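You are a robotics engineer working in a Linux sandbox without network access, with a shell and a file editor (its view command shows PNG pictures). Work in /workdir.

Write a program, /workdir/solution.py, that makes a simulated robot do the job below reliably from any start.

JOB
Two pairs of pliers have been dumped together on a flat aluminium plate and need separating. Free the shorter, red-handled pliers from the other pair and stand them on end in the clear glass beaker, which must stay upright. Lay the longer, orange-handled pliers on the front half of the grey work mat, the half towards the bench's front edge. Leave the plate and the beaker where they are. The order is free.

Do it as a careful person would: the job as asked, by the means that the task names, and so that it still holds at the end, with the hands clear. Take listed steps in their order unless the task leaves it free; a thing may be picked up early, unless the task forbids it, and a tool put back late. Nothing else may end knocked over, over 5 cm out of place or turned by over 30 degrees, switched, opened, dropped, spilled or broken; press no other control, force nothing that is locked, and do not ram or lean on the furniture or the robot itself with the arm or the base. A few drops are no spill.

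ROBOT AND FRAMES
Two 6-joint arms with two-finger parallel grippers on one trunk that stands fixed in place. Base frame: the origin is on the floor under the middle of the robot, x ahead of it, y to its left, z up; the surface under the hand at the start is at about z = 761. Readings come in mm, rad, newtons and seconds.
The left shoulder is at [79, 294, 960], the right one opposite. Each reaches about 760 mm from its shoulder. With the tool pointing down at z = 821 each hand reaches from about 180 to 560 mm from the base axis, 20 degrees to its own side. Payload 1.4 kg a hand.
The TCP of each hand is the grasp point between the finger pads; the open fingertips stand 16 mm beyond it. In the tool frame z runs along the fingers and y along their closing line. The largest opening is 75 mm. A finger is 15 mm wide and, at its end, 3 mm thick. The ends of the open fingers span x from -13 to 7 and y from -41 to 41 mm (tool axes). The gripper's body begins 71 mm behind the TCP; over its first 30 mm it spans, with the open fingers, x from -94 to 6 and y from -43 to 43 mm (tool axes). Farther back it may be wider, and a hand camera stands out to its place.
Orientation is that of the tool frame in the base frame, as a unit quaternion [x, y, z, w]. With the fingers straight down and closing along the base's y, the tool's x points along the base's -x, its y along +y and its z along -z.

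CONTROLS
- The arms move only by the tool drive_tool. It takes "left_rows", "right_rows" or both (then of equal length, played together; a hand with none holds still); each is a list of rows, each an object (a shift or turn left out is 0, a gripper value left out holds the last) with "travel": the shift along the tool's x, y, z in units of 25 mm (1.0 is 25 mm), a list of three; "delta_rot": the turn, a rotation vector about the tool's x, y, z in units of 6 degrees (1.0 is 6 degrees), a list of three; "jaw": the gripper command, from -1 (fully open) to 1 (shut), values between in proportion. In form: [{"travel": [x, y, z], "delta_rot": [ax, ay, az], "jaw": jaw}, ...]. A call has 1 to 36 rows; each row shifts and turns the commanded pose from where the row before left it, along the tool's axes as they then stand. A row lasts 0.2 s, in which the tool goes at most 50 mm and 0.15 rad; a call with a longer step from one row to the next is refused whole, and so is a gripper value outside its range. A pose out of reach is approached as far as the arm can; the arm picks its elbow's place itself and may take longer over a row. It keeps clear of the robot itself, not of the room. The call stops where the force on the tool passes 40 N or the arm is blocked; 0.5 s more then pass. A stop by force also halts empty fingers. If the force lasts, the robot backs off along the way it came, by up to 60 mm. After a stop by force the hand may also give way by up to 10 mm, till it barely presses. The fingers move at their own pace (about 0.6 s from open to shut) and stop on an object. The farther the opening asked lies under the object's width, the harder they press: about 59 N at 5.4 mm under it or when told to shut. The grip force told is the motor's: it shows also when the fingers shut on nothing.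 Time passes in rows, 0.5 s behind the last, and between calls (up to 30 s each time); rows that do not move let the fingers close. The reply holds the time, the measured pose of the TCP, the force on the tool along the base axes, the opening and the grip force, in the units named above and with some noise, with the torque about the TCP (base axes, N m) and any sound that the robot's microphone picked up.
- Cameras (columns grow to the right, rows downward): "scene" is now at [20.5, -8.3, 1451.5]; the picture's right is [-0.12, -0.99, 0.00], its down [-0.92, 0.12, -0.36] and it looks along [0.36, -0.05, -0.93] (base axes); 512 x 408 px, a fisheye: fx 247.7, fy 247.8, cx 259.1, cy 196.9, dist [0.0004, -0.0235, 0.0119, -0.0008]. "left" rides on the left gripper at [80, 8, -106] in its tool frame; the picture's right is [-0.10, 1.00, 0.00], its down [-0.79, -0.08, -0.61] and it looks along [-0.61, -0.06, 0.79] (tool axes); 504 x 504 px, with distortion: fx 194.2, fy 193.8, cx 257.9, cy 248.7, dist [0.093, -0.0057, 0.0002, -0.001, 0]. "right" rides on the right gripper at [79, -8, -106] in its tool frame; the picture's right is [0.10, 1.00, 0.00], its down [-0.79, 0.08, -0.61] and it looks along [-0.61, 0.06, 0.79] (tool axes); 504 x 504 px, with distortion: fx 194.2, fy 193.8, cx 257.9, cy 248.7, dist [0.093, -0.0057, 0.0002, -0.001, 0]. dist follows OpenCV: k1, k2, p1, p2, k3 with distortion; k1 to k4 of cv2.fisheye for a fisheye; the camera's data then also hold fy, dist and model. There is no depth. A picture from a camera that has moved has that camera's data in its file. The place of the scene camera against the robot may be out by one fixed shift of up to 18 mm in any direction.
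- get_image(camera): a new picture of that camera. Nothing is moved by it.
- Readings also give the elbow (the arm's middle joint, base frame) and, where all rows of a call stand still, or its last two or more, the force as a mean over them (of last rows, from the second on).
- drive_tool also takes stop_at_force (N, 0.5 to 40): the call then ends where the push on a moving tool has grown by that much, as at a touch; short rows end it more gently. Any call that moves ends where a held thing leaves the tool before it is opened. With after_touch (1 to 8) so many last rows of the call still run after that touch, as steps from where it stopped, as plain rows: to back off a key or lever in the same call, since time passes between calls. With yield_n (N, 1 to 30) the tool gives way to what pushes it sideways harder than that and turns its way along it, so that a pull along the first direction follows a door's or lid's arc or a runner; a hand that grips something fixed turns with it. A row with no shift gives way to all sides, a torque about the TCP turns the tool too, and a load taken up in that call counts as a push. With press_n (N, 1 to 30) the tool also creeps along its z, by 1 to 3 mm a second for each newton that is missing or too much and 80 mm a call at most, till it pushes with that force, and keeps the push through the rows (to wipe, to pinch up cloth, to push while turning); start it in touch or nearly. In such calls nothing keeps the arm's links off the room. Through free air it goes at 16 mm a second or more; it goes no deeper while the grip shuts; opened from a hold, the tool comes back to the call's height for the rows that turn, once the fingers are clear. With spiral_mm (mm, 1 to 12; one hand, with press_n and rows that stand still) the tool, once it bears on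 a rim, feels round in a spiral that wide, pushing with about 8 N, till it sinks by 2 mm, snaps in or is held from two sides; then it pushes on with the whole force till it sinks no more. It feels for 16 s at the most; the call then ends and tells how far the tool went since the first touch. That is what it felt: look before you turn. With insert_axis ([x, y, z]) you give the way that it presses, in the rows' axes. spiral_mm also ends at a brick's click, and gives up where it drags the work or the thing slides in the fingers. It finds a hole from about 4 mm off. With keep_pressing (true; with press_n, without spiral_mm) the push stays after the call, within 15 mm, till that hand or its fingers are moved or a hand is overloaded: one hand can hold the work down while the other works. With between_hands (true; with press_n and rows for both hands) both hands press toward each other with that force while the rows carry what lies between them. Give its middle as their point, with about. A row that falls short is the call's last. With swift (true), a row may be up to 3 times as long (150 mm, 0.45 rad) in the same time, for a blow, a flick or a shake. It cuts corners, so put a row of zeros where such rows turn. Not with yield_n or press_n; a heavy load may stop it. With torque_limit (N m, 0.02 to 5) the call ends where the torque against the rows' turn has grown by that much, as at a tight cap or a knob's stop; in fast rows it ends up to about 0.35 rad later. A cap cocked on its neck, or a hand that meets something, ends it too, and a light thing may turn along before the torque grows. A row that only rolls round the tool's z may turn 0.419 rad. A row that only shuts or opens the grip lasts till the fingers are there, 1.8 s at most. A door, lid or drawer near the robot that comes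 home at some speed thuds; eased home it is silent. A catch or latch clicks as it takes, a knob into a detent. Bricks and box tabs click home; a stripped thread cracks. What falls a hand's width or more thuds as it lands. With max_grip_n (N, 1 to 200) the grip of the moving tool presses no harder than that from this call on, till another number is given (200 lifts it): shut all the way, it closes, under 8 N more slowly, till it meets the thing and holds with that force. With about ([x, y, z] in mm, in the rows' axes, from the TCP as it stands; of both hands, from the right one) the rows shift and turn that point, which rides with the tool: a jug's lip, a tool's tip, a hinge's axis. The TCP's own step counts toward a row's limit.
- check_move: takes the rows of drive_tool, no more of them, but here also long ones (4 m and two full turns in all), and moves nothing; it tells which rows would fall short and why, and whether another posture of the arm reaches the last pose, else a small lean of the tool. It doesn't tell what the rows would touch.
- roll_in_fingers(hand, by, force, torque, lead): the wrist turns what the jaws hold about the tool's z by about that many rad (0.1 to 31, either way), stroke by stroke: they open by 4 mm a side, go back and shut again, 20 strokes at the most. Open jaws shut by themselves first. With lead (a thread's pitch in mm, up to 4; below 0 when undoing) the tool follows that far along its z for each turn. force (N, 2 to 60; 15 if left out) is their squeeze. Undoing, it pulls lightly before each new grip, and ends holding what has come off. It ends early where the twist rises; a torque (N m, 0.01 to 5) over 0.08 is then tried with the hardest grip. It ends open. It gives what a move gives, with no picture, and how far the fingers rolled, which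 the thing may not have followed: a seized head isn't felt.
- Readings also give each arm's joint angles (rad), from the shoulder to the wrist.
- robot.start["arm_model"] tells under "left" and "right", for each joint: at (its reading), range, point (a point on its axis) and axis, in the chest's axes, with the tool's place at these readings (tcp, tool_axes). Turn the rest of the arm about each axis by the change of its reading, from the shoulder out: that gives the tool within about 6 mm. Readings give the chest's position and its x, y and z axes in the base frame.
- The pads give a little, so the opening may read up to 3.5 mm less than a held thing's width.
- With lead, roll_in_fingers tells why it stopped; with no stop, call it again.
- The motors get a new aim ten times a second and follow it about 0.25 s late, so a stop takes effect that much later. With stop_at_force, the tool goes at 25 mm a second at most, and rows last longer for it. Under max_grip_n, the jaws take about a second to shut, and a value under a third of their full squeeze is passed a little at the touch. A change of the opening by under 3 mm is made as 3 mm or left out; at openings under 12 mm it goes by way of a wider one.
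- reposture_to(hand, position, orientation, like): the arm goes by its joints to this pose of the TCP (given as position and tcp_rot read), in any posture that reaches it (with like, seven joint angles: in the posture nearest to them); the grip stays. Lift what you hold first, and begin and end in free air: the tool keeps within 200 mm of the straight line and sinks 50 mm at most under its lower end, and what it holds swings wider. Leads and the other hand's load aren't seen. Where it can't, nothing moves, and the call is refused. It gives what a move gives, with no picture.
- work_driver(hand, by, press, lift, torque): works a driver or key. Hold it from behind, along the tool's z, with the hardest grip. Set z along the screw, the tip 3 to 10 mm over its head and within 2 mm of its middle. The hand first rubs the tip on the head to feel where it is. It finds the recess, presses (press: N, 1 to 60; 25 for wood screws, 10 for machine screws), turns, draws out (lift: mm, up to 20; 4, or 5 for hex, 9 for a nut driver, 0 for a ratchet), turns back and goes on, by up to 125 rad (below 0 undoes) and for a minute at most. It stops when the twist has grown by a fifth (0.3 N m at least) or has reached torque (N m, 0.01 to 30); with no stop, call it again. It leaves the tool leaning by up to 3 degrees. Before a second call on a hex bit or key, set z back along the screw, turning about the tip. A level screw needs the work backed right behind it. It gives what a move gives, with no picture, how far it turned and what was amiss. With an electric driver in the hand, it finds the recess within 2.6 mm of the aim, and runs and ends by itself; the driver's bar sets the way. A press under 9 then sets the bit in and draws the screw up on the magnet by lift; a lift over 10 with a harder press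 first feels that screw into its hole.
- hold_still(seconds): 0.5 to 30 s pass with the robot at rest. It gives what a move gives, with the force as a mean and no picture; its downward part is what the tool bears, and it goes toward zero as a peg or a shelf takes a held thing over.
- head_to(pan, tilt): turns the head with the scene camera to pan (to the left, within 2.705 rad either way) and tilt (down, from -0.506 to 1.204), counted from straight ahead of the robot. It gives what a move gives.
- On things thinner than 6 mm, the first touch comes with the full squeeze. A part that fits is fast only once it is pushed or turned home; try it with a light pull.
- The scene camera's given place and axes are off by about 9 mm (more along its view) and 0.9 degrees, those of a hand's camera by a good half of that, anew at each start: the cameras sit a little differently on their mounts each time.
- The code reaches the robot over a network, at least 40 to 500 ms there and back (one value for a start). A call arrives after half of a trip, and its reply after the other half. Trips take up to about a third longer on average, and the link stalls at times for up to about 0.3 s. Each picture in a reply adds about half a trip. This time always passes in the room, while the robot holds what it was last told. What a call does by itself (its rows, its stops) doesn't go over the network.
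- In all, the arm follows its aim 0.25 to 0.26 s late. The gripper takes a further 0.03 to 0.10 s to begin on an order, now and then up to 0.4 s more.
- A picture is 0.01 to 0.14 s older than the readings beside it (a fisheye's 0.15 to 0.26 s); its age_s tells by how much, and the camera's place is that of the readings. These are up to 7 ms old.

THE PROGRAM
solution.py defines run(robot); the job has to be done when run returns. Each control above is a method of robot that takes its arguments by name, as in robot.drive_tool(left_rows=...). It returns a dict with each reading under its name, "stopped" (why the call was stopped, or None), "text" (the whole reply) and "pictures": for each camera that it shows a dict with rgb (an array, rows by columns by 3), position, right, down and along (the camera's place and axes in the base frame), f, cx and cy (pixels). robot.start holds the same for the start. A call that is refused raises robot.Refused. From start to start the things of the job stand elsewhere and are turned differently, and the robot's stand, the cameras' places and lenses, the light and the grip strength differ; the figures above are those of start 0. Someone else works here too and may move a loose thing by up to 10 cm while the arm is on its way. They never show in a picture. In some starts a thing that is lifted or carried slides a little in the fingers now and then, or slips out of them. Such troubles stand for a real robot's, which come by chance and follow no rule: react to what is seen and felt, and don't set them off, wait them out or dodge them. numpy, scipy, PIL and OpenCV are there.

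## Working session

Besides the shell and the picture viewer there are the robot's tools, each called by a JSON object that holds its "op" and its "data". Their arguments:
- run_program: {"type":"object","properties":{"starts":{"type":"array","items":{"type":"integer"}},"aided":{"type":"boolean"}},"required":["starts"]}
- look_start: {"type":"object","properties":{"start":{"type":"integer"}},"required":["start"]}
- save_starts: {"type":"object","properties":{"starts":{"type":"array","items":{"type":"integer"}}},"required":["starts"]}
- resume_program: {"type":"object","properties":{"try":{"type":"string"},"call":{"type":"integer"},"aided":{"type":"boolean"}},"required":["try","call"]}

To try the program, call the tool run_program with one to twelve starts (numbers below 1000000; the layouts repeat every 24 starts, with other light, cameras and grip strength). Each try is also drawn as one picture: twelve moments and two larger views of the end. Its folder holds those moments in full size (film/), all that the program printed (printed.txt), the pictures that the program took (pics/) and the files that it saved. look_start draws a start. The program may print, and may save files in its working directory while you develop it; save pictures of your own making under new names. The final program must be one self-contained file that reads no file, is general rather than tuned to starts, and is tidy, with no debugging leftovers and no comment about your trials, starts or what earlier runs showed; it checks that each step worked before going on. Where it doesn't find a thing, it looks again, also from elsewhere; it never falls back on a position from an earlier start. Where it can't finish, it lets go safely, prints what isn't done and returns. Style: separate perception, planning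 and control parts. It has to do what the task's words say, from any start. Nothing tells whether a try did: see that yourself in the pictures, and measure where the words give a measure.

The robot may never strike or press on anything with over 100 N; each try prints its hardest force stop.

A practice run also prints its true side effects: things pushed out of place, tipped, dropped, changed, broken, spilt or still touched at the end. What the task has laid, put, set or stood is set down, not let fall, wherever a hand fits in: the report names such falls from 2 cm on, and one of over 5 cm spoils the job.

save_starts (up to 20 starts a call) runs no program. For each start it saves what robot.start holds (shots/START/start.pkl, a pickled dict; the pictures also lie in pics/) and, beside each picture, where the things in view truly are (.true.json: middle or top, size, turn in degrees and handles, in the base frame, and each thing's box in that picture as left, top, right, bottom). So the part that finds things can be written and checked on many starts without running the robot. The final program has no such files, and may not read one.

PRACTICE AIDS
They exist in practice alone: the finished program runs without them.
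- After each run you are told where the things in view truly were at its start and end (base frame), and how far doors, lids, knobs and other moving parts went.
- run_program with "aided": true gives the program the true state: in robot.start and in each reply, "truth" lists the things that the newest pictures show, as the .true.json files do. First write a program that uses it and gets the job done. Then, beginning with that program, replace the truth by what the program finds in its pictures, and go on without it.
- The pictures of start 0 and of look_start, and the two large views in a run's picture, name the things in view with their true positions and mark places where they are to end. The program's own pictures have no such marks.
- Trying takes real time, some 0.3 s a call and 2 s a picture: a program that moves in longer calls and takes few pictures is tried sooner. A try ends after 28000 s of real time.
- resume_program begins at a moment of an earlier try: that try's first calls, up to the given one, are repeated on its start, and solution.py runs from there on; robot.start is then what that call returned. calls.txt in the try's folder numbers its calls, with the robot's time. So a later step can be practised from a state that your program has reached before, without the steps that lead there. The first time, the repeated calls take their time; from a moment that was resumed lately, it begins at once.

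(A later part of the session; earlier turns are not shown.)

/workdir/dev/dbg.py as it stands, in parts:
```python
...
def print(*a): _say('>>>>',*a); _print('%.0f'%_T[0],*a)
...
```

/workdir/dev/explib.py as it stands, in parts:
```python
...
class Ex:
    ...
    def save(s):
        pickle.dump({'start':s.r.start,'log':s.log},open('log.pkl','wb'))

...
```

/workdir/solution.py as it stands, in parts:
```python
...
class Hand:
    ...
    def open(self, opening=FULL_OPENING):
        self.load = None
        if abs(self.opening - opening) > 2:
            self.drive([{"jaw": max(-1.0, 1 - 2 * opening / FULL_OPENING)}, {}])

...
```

View /workdir/dev/b.png

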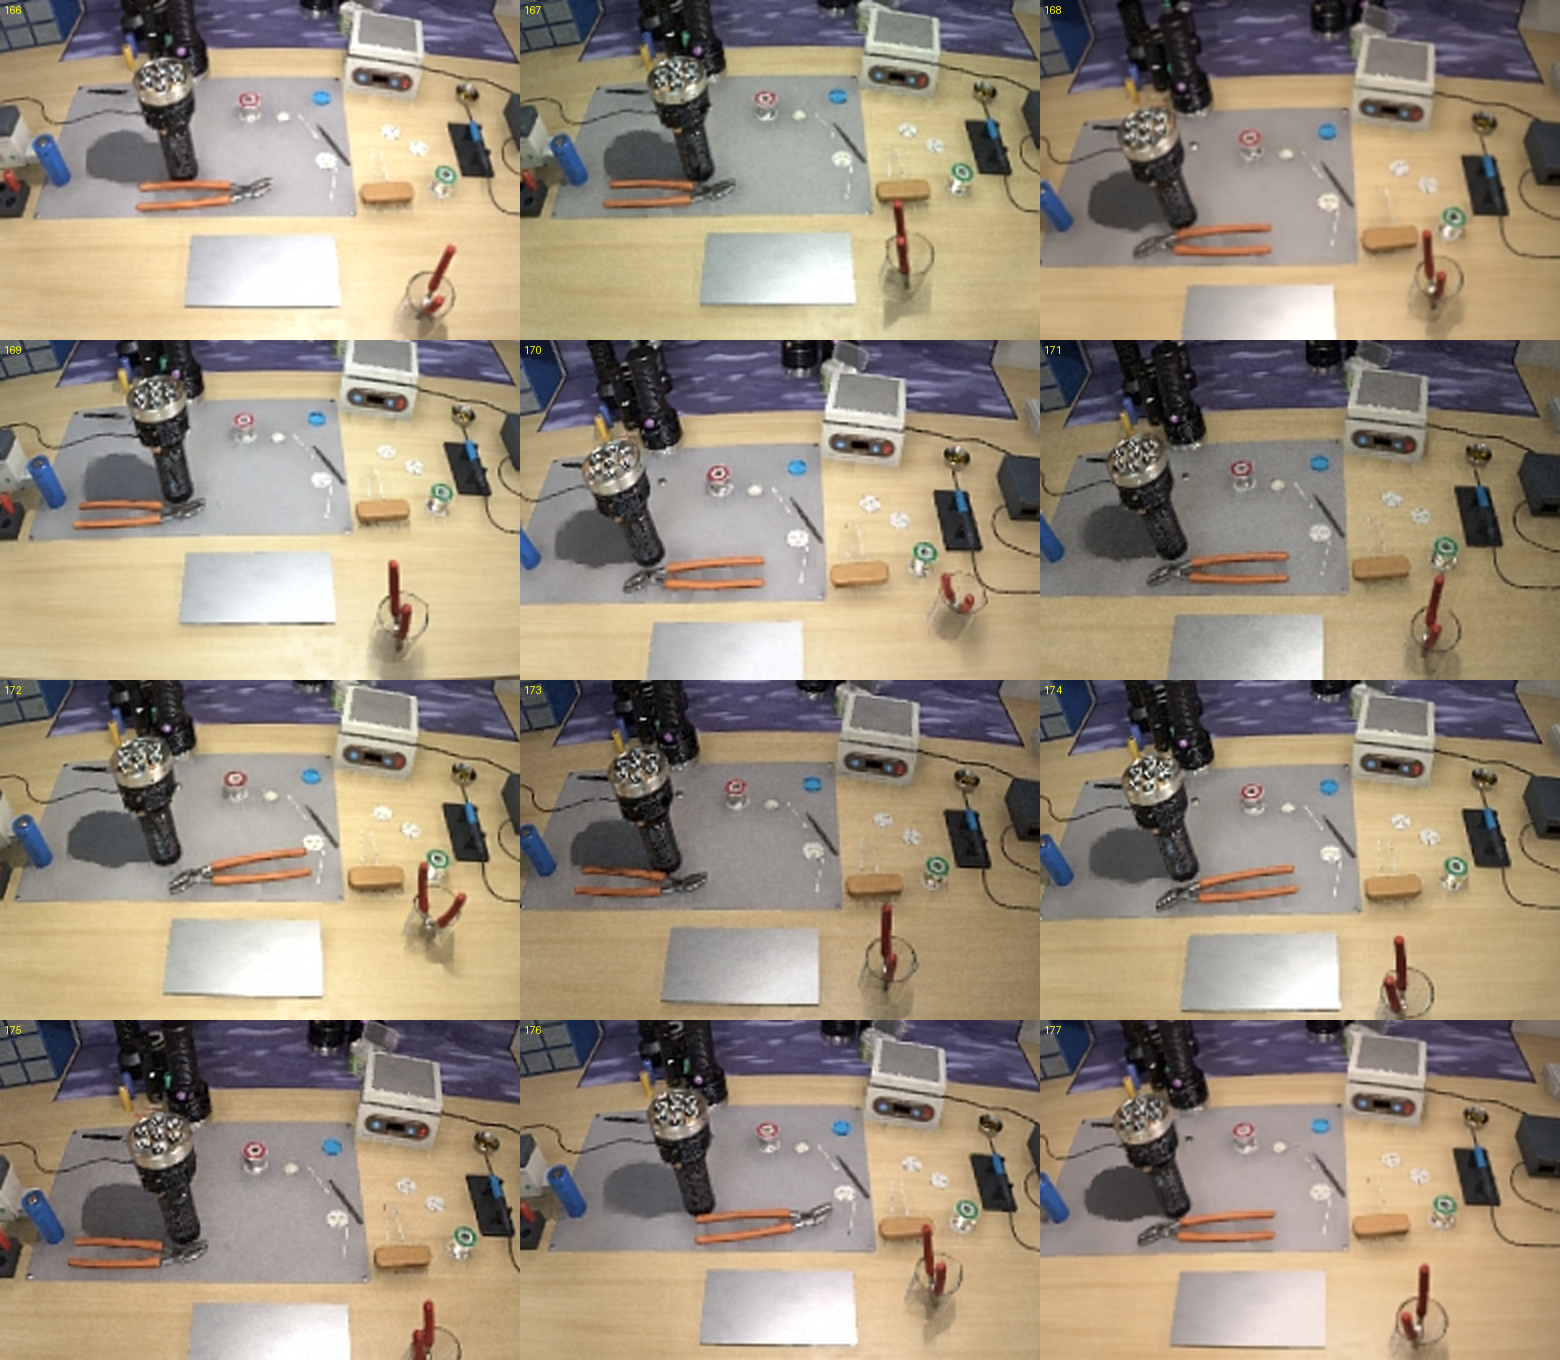

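View /workdir/runs/078_start170/film.png

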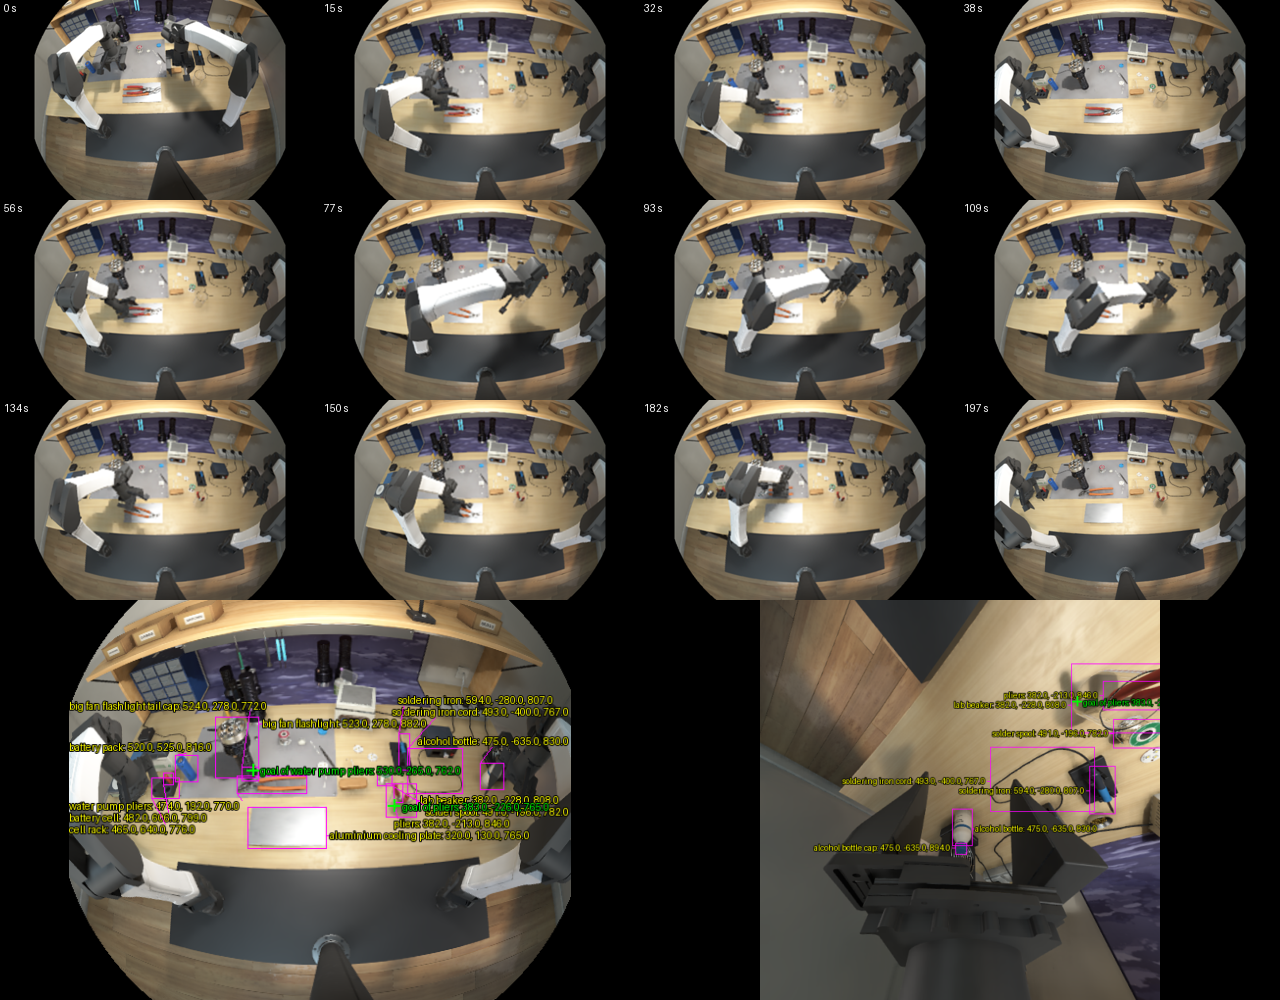

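```bash
cd /workdir && ls runs/078_start170/pics/*.png | xargs -n1 basename | tr '\n' ' '; python3 - <<'EOF'
import glob
from PIL import Image
P=sorted(glob.glob('/workdir/runs/078_start170/pics/*.png'))
sc=[p for p in P if 'scene' in p]; last=sc[-1]
n2=int(sc[-2].split('/')[-1][:3])
lefts=[p for p in P if 'left' in p]
before=[p for p in lefts if int(p.split('/')[-1][:3])<n2][-1]; after=[p for p in lefts if int(p.split('/')[-1][:3])>n2][0]
print(before,after,last)
M=Image.new('RGB',(1512,504))
M.paste(Image.open(before).convert('RGB'),(0,0)); M.paste(Image.open(after).convert('RGB'),(504,0))
M.paste(Image.open(last).convert('RGB').crop((300,170,400,270)).resize((504,504),Image.LANCZOS),(1008,0)); M.save('/workdir/dev/a.png')
EOF
cmp solution.py dev/solution_final_6.py && echo same; grep -nE "open\(|pickle|import os|start [0-9]|trial|TODO|debug" solution.py | grep -v "\.open(\|def open" ; grep -n "print(" solution.py
```

```text
000_left.png 000_right.png 000_scene.png 005_scene.png 008_left.png 011_left.png 015_left.png 018_left.png 030_scene.png 034_left.png 036_left.png 042_left.png 045_left.png 053_left.png 058_left.png 067_left.png 072_left.png 081_left.png 083_left.png 101_left.png 110_scene.png 113_left.png 115_left.png 117_left.png 119_left.png 135_left.png 139_left.png 142_left.png 145_left.png 163_left.png 171_scene.png /workdir/runs/078_start170/pics/101_left.png /workdir/runs/078_start170/pics/113_left.png /workdir/runs/078_start170/pics/171_scene.png
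same
362:    def footprint(self):
397:    def footprint(self):
1841:            print(f"Setback: {setback}.")
1856:                print(f"Setback: {setback}.")
1927:            print(f"Setback: {setback}.")
1939:        print(f"Not done: {wanted[pliers]}.")
```

View /workdir/dev/a.png

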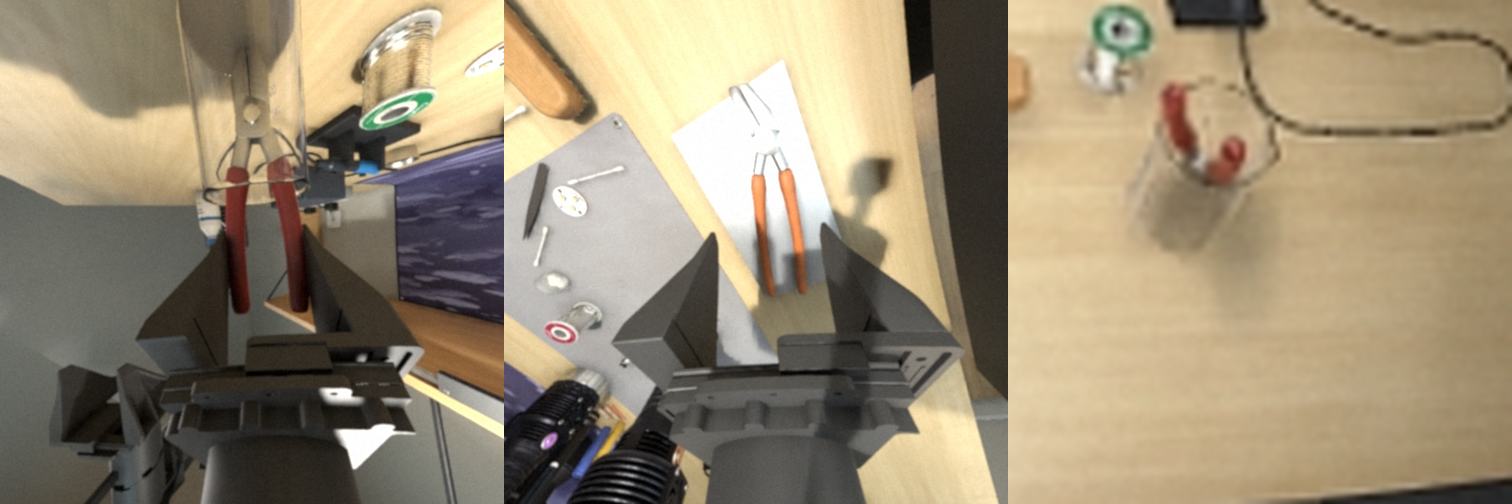

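{"op": "run_program", "data": {"starts": [178,179,180,181,182,183,184,185,186,187,188,189]}}

```text
start 178: the program ran to its end; ended at 185 s after 109 calls; force stops 0; side effects: none; picture: runs/079_start178/film.png
truly, at the start (base frame, mm): pliers middle [370.0, 85.0, 789.0], turned -91.0 degrees; beaker top [400.0, -258.0, 765.0], turned -70.0 degrees; water pump pliers middle [370.0, 79.0, 777.0], turned -90.0 degrees; grey work mat top [580.0, 215.0, 762.0], turned -90.0 degrees; aluminium cooling plate middle [370.0, 80.0, 765.0], turned -90.0 degrees; lab beaker middle [399.0, -256.0, 808.0], turned -70.0 degrees; nail brush middle [510.0, -135.0, 778.0], turned -85.0 degrees; big fan flashlight button middle [540.0, 238.0, 910.0], slid to -0.0 (shut 0.0, open 1.0); big fan flashlight middle [573.0, 228.0, 882.0], turned 73.0 degrees; cotton swab middle [545.0, -45.0, 764.0], turned -10.0 degrees; solder spool middle [541.0, -246.0, 782.0], turned -60.0 degrees; cotton swab middle [592.0, -144.0, 763.0], turned 4.0 degrees; cotton swab middle [596.0, -122.0, 763.0], turned -3.0 degrees; led board middle [600.0, -35.0, 764.0], turned -90.0 degrees; big fan flashlight tail cap middle [574.0, 228.0, 772.0], turned 73.0 degrees; fine tweezers arm middle [634.0, -54.0, 765.0], turned to -0.0 degrees (shut 0.0, open 2.0)
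truly, at the end (base frame, mm): pliers middle [406.0, -245.0, 850.0], turned -94.0 degrees; beaker top [400.0, -258.0, 765.0], turned -70.0 degrees; water pump pliers middle [519.0, 148.0, 770.0], turned 92.0 degrees; grey work mat top [580.0, 215.0, 762.0], turned -90.0 degrees; lab beaker middle [399.0, -256.0, 808.0], turned -70.0 degrees; big fan flashlight middle [573.0, 228.0, 882.0], turned 73.0 degrees; battery pack middle [570.0, 475.0, 816.0], turned 60.0 degrees; battery cell middle [532.0, 556.0, 799.0], turned -90.0 degrees; soldering iron cord middle [543.0, -450.0, 767.0]; alcohol bottle cap middle [525.0, -685.0, 894.0], turned -80.0 degrees; cell rack middle [515.0, 590.0, 776.0], turned -90.0 degrees; solder spool middle [541.0, -246.0, 782.0], turned -60.0 degrees; battery cell middle [532.0, 624.0, 799.0], turned -20.0 degrees; alcohol bottle middle [525.0, -685.0, 830.0], turned -80.0 degrees; soldering iron middle [644.0, -330.0, 807.0], turned 0.0 degrees; aluminium cooling plate middle [370.0, 80.0, 765.0], turned -90.0 degrees
truly, parts that move: big fan flashlight button slides from 0 (shut) to 1 (open) mm: -0 at the start, -0 to -0 on the way, -0 at the end; fine tweezers arm turns from 0 (shut) to 2 (open) degrees: -0 at the start, -0 to -0 on the way, -0 at the end; big fan flashlight cooling fan turns from 0 (shut) to 360 (open) degrees: -0 at the start, -0 to -0 on the way, -0 at the end; charger lid turns from 0 (shut) to 105 (open) degrees: -0 at the start, -0 to -0 on the way, -0 at the end

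start 179: the program ran to its end; ended at 247 s after 148 calls; force stops 0; side effects: none; picture: runs/079_start179/film.png
truly, at the start (base frame, mm): pliers middle [420.0, 135.0, 789.0], turned -91.0 degrees; beaker top [446.0, -98.0, 765.0], turned -114.0 degrees; water pump pliers middle [420.0, 129.0, 777.0], turned -90.0 degrees; grey work mat top [630.0, 265.0, 762.0], turned -90.0 degrees; lab beaker middle [447.0, -96.0, 808.0], turned -114.0 degrees; aluminium cooling plate middle [420.0, 130.0, 765.0], turned -90.0 degrees; big fan flashlight button middle [590.0, 288.0, 910.0], slid to -0.0 (shut 0.0, open 1.0); big fan flashlight middle [623.0, 278.0, 882.0], turned 73.0 degrees; nail brush middle [560.0, -85.0, 778.0], turned -85.0 degrees; cotton swab middle [595.0, 5.0, 764.0], turned -10.0 degrees; solder spool middle [591.0, -196.0, 782.0], turned -60.0 degrees; big fan flashlight tail cap middle [624.0, 278.0, 772.0], turned 73.0 degrees; led board middle [650.0, 15.0, 764.0], turned -90.0 degrees
truly, at the end (base frame, mm): pliers middle [455.0, -87.0, 849.0], turned -135.0 degrees; beaker top [446.0, -98.0, 765.0], turned -114.0 degrees; water pump pliers middle [571.0, 197.0, 770.0], turned 93.0 degrees; grey work mat top [630.0, 265.0, 762.0], turned -90.0 degrees; big fan flashlight middle [623.0, 278.0, 882.0], turned 73.0 degrees; alcohol bottle cap middle [575.0, -635.0, 894.0], turned -80.0 degrees; aluminium cooling plate middle [421.0, 129.0, 765.0], turned -90.0 degrees; soldering iron cord middle [593.0, -400.0, 767.0]; lab beaker middle [447.0, -96.0, 808.0], turned -114.0 degrees; battery pack middle [620.0, 525.0, 816.0], turned 60.0 degrees; alcohol bottle middle [575.0, -635.0, 830.0], turned -80.0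 degrees; battery cell middle [582.0, 606.0, 799.0], turned -90.0 degrees
truly, parts that move: big fan flashlight button slides from 0 (shut) to 1 (open) mm: -0 at the start, -0 to -0 on the way, -0 at the end; fine tweezers arm turns from 0 (shut) to 2 (open) degrees: -0 at the start, -0 to -0 on the way, -0 at the end; big fan flashlight cooling fan turns from 0 (shut) to 360 (open) degrees: -0 at the start, -0 to -0 on the way, -0 at the end
Setback: the orange pliers have slipped out of the fingers.

start 180: the program ran to its end; ended at 182 s after 110 calls; force stops 0; side effects: none; picture: runs/079_start180/film.png
truly, at the start (base frame, mm): pliers middle [420.0, 85.0, 789.0], turned -91.0 degrees; water pump pliers middle [420.0, 79.0, 777.0], turned -90.0 degrees; grey work mat top [630.0, 215.0, 762.0], turned -90.0 degrees; lab beaker middle [327.0, -240.0, 808.0], turned 119.0 degrees; aluminium cooling plate middle [420.0, 80.0, 765.0], turned -90.0 degrees; big fan flashlight button middle [590.0, 238.0, 910.0], slid to -0.0 (shut 0.0, open 1.0); big fan flashlight middle [623.0, 228.0, 882.0], turned 73.0 degrees; nail brush middle [560.0, -135.0, 778.0], turned -85.0 degrees; big fan flashlight tail cap middle [624.0, 228.0, 772.0], turned 73.0 degrees; solder spool middle [591.0, -246.0, 782.0], turned -60.0 degrees; cotton swab middle [595.0, -45.0, 764.0], turned -10.0 degrees; cotton swab middle [642.0, -144.0, 763.0], turned 4.0 degrees; cotton swab middle [646.0, -122.0, 763.0], turned -3.0 degrees; led board middle [650.0, -35.0, 764.0], turned -90.0 degrees; battery pack middle [620.0, 475.0, 816.0], turned 60.0 degrees; fine tweezers arm middle [684.0, -54.0, 765.0], turned to -0.0 degrees (shut 0.0, open 2.0)
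truly, at the end (base frame, mm): pliers middle [340.0, -233.0, 851.0], turned -123.0 degrees; water pump pliers middle [572.0, 315.0, 770.0], turned -91.0 degrees; grey work mat top [630.0, 215.0, 762.0], turned -90.0 degrees; lab beaker middle [327.0, -240.0, 808.0], turned 120.0 degrees; big fan flashlight middle [623.0, 228.0, 882.0], turned 73.0 degrees; battery cell middle [582.0, 556.0, 799.0], turned -90.0 degrees; battery pack middle [620.0, 475.0, 816.0], turned 60.0 degrees; soldering iron cord middle [593.0, -450.0, 767.0]; cell rack middle [565.0, 590.0, 776.0], turned -90.0 degrees; alcohol bottle cap middle [575.0, -685.0, 894.0], turned -80.0 degrees; solder spool middle [591.0, -246.0, 782.0], turned -60.0 degrees
truly, parts that move: big fan flashlight button slides from 0 (shut) to 1 (open) mm: -0 at the start, -0 to -0 on the way, -0 at the end; fine tweezers arm turns from 0 (shut) to 2 (open) degrees: -0 at the start, -0 to -0 on the way, -0 at the end; big fan flashlight cooling fan turns from 0 (shut) to 360 (open) degrees: -0 at the start, -0 to -0 on the way, -0 at the end; black tweezers arm turns from 0 (shut) to 4 (open) degrees: -0 at the start, -0 to -0 on the way, -0 at the end

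start 181: the program ran to its end; ended at 206 s after 134 calls; force stops 0; side effects: none; picture: runs/079_start181/film.png
truly, at the start (base frame, mm): pliers middle [370.0, 85.0, 789.0], turned -91.0 degrees; water pump pliers middle [370.0, 79.0, 777.0], turned -90.0 degrees; grey work mat top [580.0, 215.0, 762.0], turned -90.0 degrees; lab beaker middle [356.0, -254.0, 808.0], turned 32.0 degrees; aluminium cooling plate middle [370.0, 80.0, 765.0], turned -90.0 degrees; big fan flashlight middle [573.0, 228.0, 882.0], turned 73.0 degrees; nail brush middle [510.0, -135.0, 778.0], turned -85.0 degrees; solder spool middle [541.0, -246.0, 782.0], turned -60.0 degrees; big fan flashlight tail cap middle [574.0, 228.0, 772.0], turned 73.0 degrees; cotton swab middle [545.0, -45.0, 764.0], turned -10.0 degrees; cotton swab middle [592.0, -144.0, 763.0], turned 4.0 degrees; cotton swab middle [596.0, -122.0, 763.0], turned -3.0 degrees; led board middle [600.0, -35.0, 764.0], turned -90.0 degrees; soldering iron middle [644.0, -330.0, 807.0], turned 0.0 degrees; led board middle [640.0, -220.0, 762.0], turned -10.0 degrees; fine tweezers arm middle [634.0, -54.0, 765.0], turned to -0.0 degrees (shut 0.0, open 2.0)
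truly, at the end (base frame, mm): pliers middle [368.0, -244.0, 849.0], turned -102.0 degrees; water pump pliers middle [521.0, 161.0, 770.0], turned 93.0 degrees; grey work mat top [580.0, 215.0, 762.0], turned -90.0 degrees; lab beaker middle [357.0, -254.0, 808.0], turned 32.0 degrees; big fan flashlight middle [573.0, 228.0, 882.0], turned 73.0 degrees; battery pack middle [570.0, 475.0, 816.0], turned 60.0 degrees; battery cell middle [532.0, 556.0, 799.0], turned -90.0 degrees; soldering iron cord middle [543.0, -450.0, 767.0]; alcohol bottle cap middle [525.0, -685.0, 894.0], turned -80.0 degrees; cell rack middle [515.0, 590.0, 776.0], turned -90.0 degrees; solder spool middle [541.0, -246.0, 782.0], turned -60.0 degrees; battery cell middle [532.0, 624.0, 799.0], turned -20.0 degrees; aluminium cooling plate middle [370.0, 79.0, 765.0], turned -90.0 degrees; alcohol bottle middle [525.0, -685.0, 830.0], turned -80.0 degrees; soldering iron middle [644.0, -330.0, 807.0], turned 0.0 degrees; big fan flashlight tail cap middle [574.0, 228.0, 772.0], turned 73.0 degrees
truly, parts that move: fine tweezers arm turns from 0 (shut) to 2 (open) degrees: -0 at the start, -0 to -0 on the way, -0 at the end; big fan flashlight button slides from 0 (shut) to 1 (open) mm: -0 at the start, -0 to -0 on the way, -0 at the end; big fan flashlight cooling fan turns from 0 (shut) to 360 (open) degrees: -0 at the start, -0 to -0 on the way, -0 at the end; charger lid turns from 0 (shut) to 105 (open) degrees: -0 at the start, -0 to -0 on the way, -0 at the end

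start 182: the program ran to its end; ended at 172 s after 119 calls; force stops 0; side effects: none; picture: runs/079_start182/film.png
truly, at the start (base frame, mm): pliers middle [320.0, 85.0, 789.0], turned -91.0 degrees; water pump pliers middle [320.0, 79.0, 777.0], turned -90.0 degrees; grey work mat top [530.0, 215.0, 762.0], turned -90.0 degrees; big fan flashlight cooling fan middle [487.0, 239.0, 940.0], turned to -0.0 degrees (shut 0.0, open 360.0); big fan flashlight button middle [490.0, 238.0, 910.0], slid to -0.0 (shut 0.0, open 1.0); big fan flashlight middle [523.0, 228.0, 882.0], turned 73.0 degrees; lab beaker middle [350.0, -167.0, 808.0], turned -152.0 degrees; nail brush middle [460.0, -135.0, 778.0], turned -85.0 degrees; aluminium cooling plate middle [320.0, 80.0, 765.0], turned -90.0 degrees; big fan flashlight tail cap middle [524.0, 228.0, 772.0], turned 73.0 degrees; cotton swab middle [495.0, -45.0, 764.0], turned -10.0 degrees; solder spool middle [491.0, -246.0, 782.0], turned -60.0 degrees; cotton swab middle [542.0, -144.0, 763.0], turned 4.0 degrees; cotton swab middle [546.0, -122.0, 763.0], turned -3.0 degrees; led board middle [550.0, -35.0, 764.0], turned -90.0 degrees; fine tweezers arm middle [584.0, -54.0, 765.0], turned to -0.0 degrees (shut 0.0, open 2.0)
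truly, at the end (base frame, mm): pliers middle [354.0, -154.0, 850.0], turned -98.0 degrees; beaker top [348.0, -168.0, 765.0], turned -152.0 degrees; water pump pliers middle [469.0, 186.0, 770.0], turned 92.0 degrees; grey work mat top [530.0, 215.0, 762.0], turned -90.0 degrees; big fan flashlight middle [523.0, 228.0, 882.0], turned 73.0 degrees; battery pack middle [520.0, 475.0, 816.0], turned 60.0 degrees; lab beaker middle [350.0, -167.0, 808.0], turned -152.0 degrees; battery cell middle [482.0, 556.0, 799.0], turned -90.0 degrees; soldering iron cord middle [493.0, -450.0, 767.0]; alcohol bottle cap middle [475.0, -685.0, 894.0], turned -80.0 degrees; cell rack middle [465.0, 590.0, 776.0], turned -90.0 degrees; solder spool middle [491.0, -246.0, 782.0], turned -60.0 degrees; battery cell middle [482.0, 624.0, 799.0], turned -20.0 degrees; soldering iron middle [594.0, -330.0, 807.0], turned 0.0 degrees; alcohol bottle middle [475.0, -685.0, 830.0], turned -80.0 degrees; solder station heat dial middle [579.0, -511.0, 795.0], turned to -120.0 degrees (shut -120.0, open 120.0)
truly, parts that move: big fan flashlight cooling fan turns from 0 (shut) to 360 (open) degrees: -0 at the start, -0 to -0 on the way, -0 at the end; big fan flashlight button slides from 0 (shut) to 1 (open) mm: -0 at the start, -0 to -0 on the way, -0 at the end; fine tweezers arm turns from 0 (shut) to 2 (open) degrees: -0 at the start, -0 to -0 on the way, -0 at the end; solder station heat dial turns from -120 (shut) to 120 (open) degrees: -120 at the start, -120 to -120 on the way, -120 at the end

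start 183: the program ran to its end; ended at 158 s after 116 calls; force stops 0; side effects: none; picture: runs/079_start183/film.png
truly, at the start (base frame, mm): pliers middle [370.0, 35.0, 789.0], turned -91.0 degrees; beaker top [353.0, -290.0, 765.0], turned -176.0 degrees; water pump pliers middle [370.0, 29.0, 777.0], turned -90.0 degrees; grey work mat top [580.0, 165.0, 762.0], turned -90.0 degrees; big fan flashlight cooling fan middle [537.0, 189.0, 940.0], turned to -0.0 degrees (shut 0.0, open 360.0); big fan flashlight button middle [540.0, 188.0, 910.0], slid to -0.0 (shut 0.0, open 1.0); aluminium cooling plate middle [370.0, 30.0, 765.0], turned -90.0 degrees; lab beaker middle [355.0, -290.0, 808.0], turned -176.0 degrees; big fan flashlight middle [573.0, 178.0, 882.0], turned 73.0 degrees; nail brush middle [510.0, -185.0, 778.0], turned -85.0 degrees; big fan flashlight tail cap middle [574.0, 178.0, 772.0], turned 73.0 degrees; cotton swab middle [545.0, -95.0, 764.0], turned -10.0 degrees; solder spool middle [541.0, -296.0, 782.0], turned -60.0 degrees; cotton swab middle [592.0, -194.0, 763.0], turned 4.0 degrees; cotton swab middle [596.0, -172.0, 763.0], turned -3.0 degrees; led board middle [600.0, -85.0, 764.0], turned -90.0 degrees
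truly, at the end (base frame, mm): pliers middle [356.0, -274.0, 850.0], turned -65.0 degrees; water pump pliers middle [513.0, 307.0, 770.0], turned -92.0 degrees; grey work mat top [580.0, 165.0, 762.0], turned -90.0 degrees; lab beaker middle [355.0, -290.0, 808.0], turned -176.0 degrees; battery cell middle [532.0, 506.0, 799.0], turned -90.0 degrees; battery pack middle [570.0, 425.0, 816.0], turned 60.0 degrees; cell rack middle [515.0, 540.0, 776.0], turned -90.0 degrees; solder spool middle [541.0, -296.0, 782.0], turned -60.0 degrees; battery cell middle [532.0, 574.0, 799.0], turned -20.0 degrees; soldering iron cord middle [543.0, -500.0, 767.0]; big fan flashlight middle [573.0, 178.0, 882.0], turned 73.0 degrees; nail brush middle [510.0, -185.0, 778.0], turned -85.0 degrees; soldering iron middle [644.0, -380.0, 807.0], turned 0.0 degrees; charger lid middle [638.0, 580.0, 871.0], turned to -0.0 degrees (shut 0.0, open 105.0)
truly, parts that move: big fan flashlight cooling fan turns from 0 (shut) to 360 (open) degrees: -0 at the start, -0 to -0 on the way, -0 at the end; big fan flashlight button slides from 0 (shut) to 1 (open) mm: -0 at the start, -0 to -0 on the way, -0 at the end; fine tweezers arm turns from 0 (shut) to 2 (open) degrees: -0 at the start, -0 to -0 on the way, -0 at the end; charger lid turns from 0 (shut) to 105 (open) degrees: -0 at the start, -0 to -0 on the way, -0 at the end

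start 184: the program ran to its end; ended at 314 s after 180 calls; force stops 0; side effects: none; picture: runs/079_start184/film.png
truly, at the start (base frame, mm): pliers middle [420.0, 35.0, 789.0], turned -91.0 degrees; beaker top [444.0, -166.0, 765.0], turned -94.0 degrees; water pump pliers middle [420.0, 29.0, 777.0], turned -90.0 degrees; grey work mat top [630.0, 165.0, 762.0], turned -90.0 degrees; lab beaker middle [444.0, -164.0, 808.0], turned -94.0 degrees; aluminium cooling plate middle [420.0, 30.0, 765.0], turned -90.0 degrees; big fan flashlight button middle [590.0, 188.0, 910.0], slid to -0.0 (shut 0.0, open 1.0); nail brush middle [560.0, -185.0, 778.0], turned -85.0 degrees; big fan flashlight middle [623.0, 178.0, 882.0], turned 73.0 degrees; cotton swab middle [595.0, -95.0, 764.0], turned -10.0 degrees; big fan flashlight tail cap middle [624.0, 178.0, 772.0], turned 73.0 degrees; solder spool middle [591.0, -296.0, 782.0], turned -60.0 degrees; cotton swab middle [646.0, -172.0, 763.0], turned -3.0 degrees; led board middle [650.0, -85.0, 764.0], turned -90.0 degrees; cotton swab middle [642.0, -194.0, 763.0], turned 4.0 degrees; fine tweezers arm middle [684.0, -104.0, 765.0], turned to -0.0 degrees (shut 0.0, open 2.0)
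truly, at the end (base frame, mm): pliers middle [452.0, -155.0, 849.0], turned -110.0 degrees; beaker top [444.0, -166.0, 765.0], turned -94.0 degrees; water pump pliers middle [568.0, 225.0, 770.0], turned -92.0 degrees; grey work mat top [630.0, 165.0, 762.0], turned -90.0 degrees; lab beaker middle [444.0, -164.0, 808.0], turned -94.0 degrees; battery cell middle [582.0, 506.0, 799.0], turned -90.0 degrees; cell rack middle [565.0, 540.0, 776.0], turned -90.0 degrees; battery pack middle [620.0, 425.0, 816.0], turned 60.0 degrees; battery cell middle [582.0, 574.0, 799.0], turned -20.0 degrees; solder spool middle [591.0, -296.0, 782.0], turned -60.0 degrees; soldering iron cord middle [593.0, -500.0, 767.0]; big fan flashlight middle [623.0, 178.0, 882.0], turned 73.0 degrees
truly, parts that move: big fan flashlight button slides from 0 (shut) to 1 (open) mm: -0 at the start, -0 to -0 on the way, -0 at the end; fine tweezers arm turns from 0 (shut) to 2 (open) degrees: -0 at the start, -0 to -0 on the way, -0 at the end; big fan flashlight cooling fan turns from 0 (shut) to 360 (open) degrees: -0 at the start, -0 to -0 on the way, -0 at the end; charger lid turns from 0 (shut) to 105 (open) degrees: -0 at the start, -0 to -0 on the way, -0 at the end; black tweezers arm turns from 0 (shut) to 4 (open) degrees: -0 at the start, -0 to -0 on the way, -0 at the end
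Setback: the orange pliers have slipped out of the fingers.
Setback: the orange pliers have slipped out of the fingers.

start 185: the program ran to its end; ended at 287 s after 174 calls; force stops 0; side effects: none; picture: runs/079_start185/film.png
truly, at the start (base frame, mm): pliers middle [370.0, 135.0, 789.0], turned -91.0 degrees; beaker top [349.0, -267.0, 765.0], turned -26.0 degrees; water pump pliers middle [370.0, 129.0, 777.0], turned -90.0 degrees; grey work mat top [580.0, 265.0, 762.0], turned -90.0 degrees; aluminium cooling plate middle [370.0, 130.0, 765.0], turned -90.0 degrees; lab beaker middle [347.0, -266.0, 808.0], turned -26.0 degrees; big fan flashlight button middle [540.0, 288.0, 910.0], slid to -0.0 (shut 0.0, open 1.0); big fan flashlight middle [573.0, 278.0, 882.0], turned 73.0 degrees; nail brush middle [510.0, -85.0, 778.0], turned -85.0 degrees; cotton swab middle [545.0, 5.0, 764.0], turned -10.0 degrees; solder spool middle [541.0, -196.0, 782.0], turned -60.0 degrees; big fan flashlight tail cap middle [574.0, 278.0, 772.0], turned 73.0 degrees; cotton swab middle [592.0, -94.0, 763.0], turned 4.0 degrees; cotton swab middle [596.0, -72.0, 763.0], turned -3.0 degrees; led board middle [600.0, 15.0, 764.0], turned -90.0 degrees; fine tweezers arm middle [634.0, -4.0, 765.0], turned to -0.0 degrees (shut 0.0, open 2.0)
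truly, at the end (base frame, mm): pliers middle [351.0, -255.0, 847.0], turned -82.0 degrees; water pump pliers middle [533.0, 182.0, 770.0], turned 99.0 degrees; grey work mat top [580.0, 265.0, 762.0], turned -90.0 degrees; lab beaker middle [347.0, -266.0, 808.0], turned -26.0 degrees; big fan flashlight middle [573.0, 278.0, 882.0], turned 73.0 degrees; alcohol bottle cap middle [525.0, -635.0, 894.0], turned -80.0 degrees; soldering iron cord middle [543.0, -400.0, 767.0]; battery pack middle [570.0, 525.0, 816.0], turned 60.0 degrees; battery cell middle [532.0, 606.0, 799.0], turned -90.0 degrees; alcohol bottle middle [525.0, -635.0, 830.0], turned -80.0 degrees; aluminium cooling plate middle [371.0, 129.0, 765.0], turned -90.0 degrees; cell rack middle [515.0, 640.0, 776.0], turned -90.0 degrees; solder spool middle [541.0, -196.0, 782.0], turned -60.0 degrees; battery cell middle [532.0, 674.0, 799.0], turned -20.0 degrees; big fan flashlight tail cap middle [574.0, 278.0, 772.0], turned 73.0 degrees; soldering iron middle [644.0, -280.0, 807.0], turned 0.0 degrees
truly, parts that move: big fan flashlight button slides from 0 (shut) to 1 (open) mm: -0 at the start, -0 to -0 on the way, -0 at the end; fine tweezers arm turns from 0 (shut) to 2 (open) degrees: -0 at the start, -0 to -0 on the way, -0 at the end; big fan flashlight cooling fan turns from 0 (shut) to 360 (open) degrees: -0 at the start, -0 to -0 on the way, -0 at the end; solder station heat dial turns from -120 (shut) to 120 (open) degrees: -120 at the start, -120 to -120 on the way, -120 at the end
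Setback: the left arm was stopped: stopped in row 5 (left hand): the held thing left the tool; the commanded pose is now the measured one.
Setback: the red pliers have slipped out of the fingers.
Setback: the orange pliers have slipped out of the fingers.

start 186: the program ran to its end; ended at 172 s after 102 calls; force stops 0; side effects: none; picture: runs/079_start186/film.png
truly, at the start (base frame, mm): pliers middle [370.0, 85.0, 789.0], turned -91.0 degrees; beaker top [338.0, -186.0, 765.0], turned 27.0 degrees; water pump pliers middle [370.0, 79.0, 777.0], turned -90.0 degrees; grey work mat top [580.0, 215.0, 762.0], turned -90.0 degrees; lab beaker middle [336.0, -187.0, 808.0], turned 27.0 degrees; aluminium cooling plate middle [370.0, 80.0, 765.0], turned -90.0 degrees; big fan flashlight button middle [540.0, 238.0, 910.0], slid to -0.0 (shut 0.0, open 1.0); nail brush middle [510.0, -135.0, 778.0], turned -85.0 degrees; big fan flashlight middle [573.0, 228.0, 882.0], turned 73.0 degrees; cotton swab middle [545.0, -45.0, 764.0], turned -10.0 degrees; solder spool middle [541.0, -246.0, 782.0], turned -60.0 degrees; cotton swab middle [592.0, -144.0, 763.0], turned 4.0 degrees; big fan flashlight tail cap middle [574.0, 228.0, 772.0], turned 73.0 degrees; cotton swab middle [596.0, -122.0, 763.0], turned -3.0 degrees; led board middle [600.0, -35.0, 764.0], turned -90.0 degrees; fine tweezers arm middle [634.0, -54.0, 765.0], turned to -0.0 degrees (shut 0.0, open 2.0)
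truly, at the end (base frame, mm): pliers middle [346.0, -172.0, 850.0], turned -111.0 degrees; beaker top [338.0, -186.0, 765.0], turned 27.0 degrees; water pump pliers middle [517.0, 310.0, 770.0], turned -91.0 degrees; grey work mat top [580.0, 215.0, 762.0], turned -90.0 degrees; lab beaker middle [336.0, -187.0, 808.0], turned 27.0 degrees; big fan flashlight middle [573.0, 228.0, 882.0], turned 73.0 degrees; battery pack middle [570.0, 475.0, 816.0], turned 60.0 degrees; battery cell middle [532.0, 556.0, 799.0], turned -90.0 degrees; soldering iron cord middle [543.0, -450.0, 767.0]; cell rack middle [515.0, 590.0, 776.0], turned -90.0 degrees; alcohol bottle cap middle [525.0, -685.0, 894.0], turned -80.0 degrees; solder spool middle [541.0, -246.0, 782.0], turned -60.0 degrees; battery cell middle [532.0, 624.0, 799.0], turned -20.0 degrees; soldering iron middle [644.0, -330.0, 807.0], turned 0.0 degrees; alcohol bottle middle [525.0, -685.0, 830.0], turned -80.0 degrees; aluminium cooling plate middle [370.0, 80.0, 765.0], turned -90.0 degrees
truly, parts that move: big fan flashlight button slides from 0 (shut) to 1 (open) mm: -0 at the start, -0 to -0 on the way, -0 at the end; fine tweezers arm turns from 0 (shut) to 2 (open) degrees: -0 at the start, -0 to -0 on the way, -0 at the end; big fan flashlight cooling fan turns from 0 (shut) to 360 (open) degrees: -0 at the start, -0 to -0 on the way, -0 at the end; black tweezers arm turns from 0 (shut) to 4 (open) degrees: -0 at the start, -0 to -0 on the way, -0 at the end

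start 187: the program ran to its end; ended at 219 s after 141 calls; force stops 0; side effects: none; picture: runs/079_start187/film.png
truly, at the start (base frame, mm): pliers middle [320.0, 135.0, 789.0], turned -91.0 degrees; water pump pliers middle [320.0, 129.0, 777.0], turned -90.0 degrees; grey work mat top [530.0, 265.0, 762.0], turned -90.0 degrees; big fan flashlight button middle [490.0, 288.0, 910.0], slid to -0.0 (shut 0.0, open 1.0); lab beaker middle [291.0, -136.0, 808.0], turned 101.0 degrees; big fan flashlight middle [523.0, 278.0, 882.0], turned 73.0 degrees; aluminium cooling plate middle [320.0, 130.0, 765.0], turned -90.0 degrees; nail brush middle [460.0, -85.0, 778.0], turned -85.0 degrees; big fan flashlight tail cap middle [524.0, 278.0, 772.0], turned 73.0 degrees; cotton swab middle [495.0, 5.0, 764.0], turned -10.0 degrees; solder spool middle [491.0, -196.0, 782.0], turned -60.0 degrees; cotton swab middle [542.0, -94.0, 763.0], turned 4.0 degrees; cotton swab middle [546.0, -72.0, 763.0], turned -3.0 degrees; led board middle [550.0, 15.0, 764.0], turned -90.0 degrees; fine tweezers arm middle [584.0, -4.0, 765.0], turned to -0.0 degrees (shut 0.0, open 2.0); battery pack middle [520.0, 525.0, 816.0], turned 60.0 degrees
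truly, at the end (base frame, mm): pliers middle [305.0, -128.0, 850.0], turned 174.0 degrees; beaker top [291.0, -134.0, 765.0], turned 101.0 degrees; water pump pliers middle [468.0, 219.0, 770.0], turned 92.0 degrees; grey work mat top [530.0, 265.0, 762.0], turned -90.0 degrees; big fan flashlight middle [523.0, 278.0, 882.0], turned 73.0 degrees; alcohol bottle cap middle [475.0, -635.0, 894.0], turned -80.0 degrees; soldering iron cord middle [493.0, -400.0, 767.0]; lab beaker middle [291.0, -136.0, 808.0], turned 101.0 degrees; battery pack middle [520.0, 525.0, 816.0], turned 60.0 degrees; alcohol bottle middle [475.0, -635.0, 830.0], turned -80.0 degrees; aluminium cooling plate middle [320.0, 130.0, 765.0], turned -90.0 degrees; big fan flashlight tail cap middle [524.0, 278.0, 772.0], turned 73.0 degrees; solder spool middle [491.0, -196.0, 782.0], turned -60.0 degrees; soldering iron middle [594.0, -280.0, 807.0], turned 0.0 degrees; cell rack middle [465.0, 640.0, 776.0], turned -90.0 degrees; battery cell middle [482.0, 674.0, 799.0], turned -20.0 degrees
truly, parts that move: big fan flashlight button slides from 0 (shut) to 1 (open) mm: -0 at the start, -0 to -0 on the way, -0 at the end; fine tweezers arm turns from 0 (shut) to 2 (open) degrees: -0 at the start, -0 to -0 on the way, -0 at the end; solder station heat dial turns from -120 (shut) to 120 (open) degrees: -120 at the start, -120 to -120 on the way, -120 at the end; solder station power switch turns from -12 (shut) to 12 (open) degrees: -12 at the start, -12 to -12 on the way, -12 at the end; big fan flashlight cooling fan turns from 0 (shut) to 360 (open) degrees: -0 at the start, -0 to -0 on the way, -0 at the end
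Setback: the orange pliers have slipped out of the fingers.

start 188: the program ran to its end; ended at 157 s after 111 calls; force stops 0; side effects: none; picture: runs/079_start188/film.png
truly, at the start (base frame, mm): pliers middle [370.0, 35.0, 789.0], turned -91.0 degrees; beaker top [289.0, -189.0, 765.0], turned 118.0 degrees; water pump pliers middle [370.0, 29.0, 777.0], turned -90.0 degrees; grey work mat top [580.0, 165.0, 762.0], turned -90.0 degrees; aluminium cooling plate middle [370.0, 30.0, 765.0], turned -90.0 degrees; lab beaker middle [290.0, -191.0, 808.0], turned 118.0 degrees; big fan flashlight middle [573.0, 178.0, 882.0], turned 73.0 degrees; big fan flashlight tail cap middle [574.0, 178.0, 772.0], turned 73.0 degrees; nail brush middle [510.0, -185.0, 778.0], turned -85.0 degrees; cotton swab middle [545.0, -95.0, 764.0], turned -10.0 degrees; solder spool middle [541.0, -296.0, 782.0], turned -60.0 degrees; led board middle [600.0, -85.0, 764.0], turned -90.0 degrees; cotton swab middle [592.0, -194.0, 763.0], turned 4.0 degrees; cotton swab middle [596.0, -172.0, 763.0], turned -3.0 degrees; fine tweezers arm middle [634.0, -104.0, 765.0], turned to -0.0 degrees (shut 0.0, open 2.0); battery pack middle [570.0, 425.0, 816.0], turned 60.0 degrees
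truly, at the end (base frame, mm): pliers middle [304.0, -184.0, 850.0], turned -131.0 degrees; beaker top [289.0, -189.0, 765.0], turned 118.0 degrees; water pump pliers middle [515.0, 206.0, 770.0], turned -93.0 degrees; grey work mat top [580.0, 165.0, 762.0], turned -90.0 degrees; lab beaker middle [290.0, -191.0, 808.0], turned 118.0 degrees; battery cell middle [532.0, 506.0, 799.0], turned -90.0 degrees; battery pack middle [570.0, 425.0, 816.0], turned 60.0 degrees; cell rack middle [515.0, 540.0, 776.0], turned -90.0 degrees; battery cell middle [532.0, 574.0, 799.0], turned -20.0 degrees; solder spool middle [541.0, -296.0, 782.0], turned -60.0 degrees; soldering iron cord middle [543.0, -500.0, 767.0]; big fan flashlight middle [573.0, 178.0, 882.0], turned 73.0 degrees; nail brush middle [510.0, -185.0, 778.0], turned -85.0 degrees; soldering iron middle [644.0, -380.0, 807.0], turned 0.0 degrees; alcohol bottle cap middle [525.0, -735.0, 894.0], turned -80.0 degrees; charger lid middle [638.0, 580.0, 871.0], turned to -0.0 degrees (shut 0.0, open 105.0)
truly, parts that move: fine tweezers arm turns from 0 (shut) to 2 (open) degrees: -0 at the start, -0 to -0 on the way, -0 at the end; charger go key slides from 0 (shut) to 2 (open) mm: -0 at the start, -0 to -0 on the way, -0 at the end; big fan flashlight button slides from 0 (shut) to 1 (open) mm: -0 at the start, -0 to -0 on the way, -0 at the end; big fan flashlight cooling fan turns from 0 (shut) to 360 (open) degrees: -0 at the start, -0 to -0 on the way, -0 at the end; charger lid turns from 0 (shut) to 105 (open) degrees: -0 at the start, -0 to -0 on the way, -0 at the end

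start 189: the program ran to its end; ended at 351 s after 237 calls; force stops 0; side effects: none; picture: runs/079_start189/film.png
truly, at the start (base frame, mm): pliers middle [370.0, 85.0, 789.0], turned -91.0 degrees; beaker top [407.0, -186.0, 765.0], turned 86.0 degrees; water pump pliers middle [370.0, 79.0, 777.0], turned -90.0 degrees; grey work mat top [580.0, 215.0, 762.0], turned -90.0 degrees; lab beaker middle [407.0, -188.0, 808.0], turned 86.0 degrees; aluminium cooling plate middle [370.0, 80.0, 765.0], turned -90.0 degrees; nail brush middle [510.0, -135.0, 778.0], turned -85.0 degrees; big fan flashlight button middle [540.0, 238.0, 910.0], slid to -0.0 (shut 0.0, open 1.0); big fan flashlight middle [573.0, 228.0, 882.0], turned 73.0 degrees; cotton swab middle [545.0, -45.0, 764.0], turned -10.0 degrees; solder spool middle [541.0, -246.0, 782.0], turned -60.0 degrees; cotton swab middle [592.0, -144.0, 763.0], turned 4.0 degrees; cotton swab middle [596.0, -122.0, 763.0], turned -3.0 degrees; led board middle [600.0, -35.0, 764.0], turned -90.0 degrees; big fan flashlight tail cap middle [574.0, 228.0, 772.0], turned 73.0 degrees; fine tweezers arm middle [634.0, -54.0, 765.0], turned to -0.0 degrees (shut 0.0, open 2.0)
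truly, at the end (base frame, mm): pliers middle [418.0, -198.0, 851.0], turned 140.0 degrees; beaker top [407.0, -186.0, 765.0], turned 86.0 degrees; water pump pliers middle [509.0, 149.0, 770.0], turned 93.0 degrees; grey work mat top [580.0, 215.0, 762.0], turned -90.0 degrees; lab beaker middle [407.0, -188.0, 808.0], turned 86.0 degrees; big fan flashlight middle [573.0, 228.0, 882.0], turned 73.0 degrees; battery pack middle [570.0, 475.0, 816.0], turned 60.0 degrees; battery cell middle [532.0, 556.0, 799.0], turned -90.0 degrees; soldering iron cord middle [543.0, -450.0, 767.0]; alcohol bottle cap middle [525.0, -685.0, 894.0], turned -80.0 degrees; cell rack middle [515.0, 590.0, 776.0], turned -90.0 degrees; solder spool middle [541.0, -246.0, 782.0], turned -60.0 degrees; battery cell middle [532.0, 624.0, 799.0], turned -20.0 degrees; aluminium cooling plate middle [371.0, 80.0, 765.0], turned -90.0 degrees; soldering iron middle [644.0, -330.0, 807.0], turned 0.0 degrees; alcohol bottle middle [525.0, -685.0, 830.0], turned -80.0 degrees
truly, parts that move: big fan flashlight button slides from 0 (shut) to 1 (open) mm: -0 at the start, -0 to -0 on the way, -0 at the end; fine tweezers arm turns from 0 (shut) to 2 (open) degrees: -0 at the start, -0 to -0 on the way, -0 at the end; big fan flashlight cooling fan turns from 0 (shut) to 360 (open) degrees: -0 at the start, -0 to -0 on the way, -0 at the end; charger lid turns from 0 (shut) to 105 (open) degrees: -0 at the start, -0 to -0 on the way, -0 at the end
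Setback: the pliers have shifted in the fingers.
Setback: the red pliers have come loose in the fingers.
Setback: the left arm was stopped: stopped in row 21 (left hand): the held thing left the tool; the commanded pose is now the measured one.
Setback: the red pliers have slipped out of the fingers.
Setback: the left arm was stopped: stopped in row 7 (left hand): the held thing left the tool; the commanded pose is now the measured one.
Setback: the red pliers have slipped out of the fingers.
```

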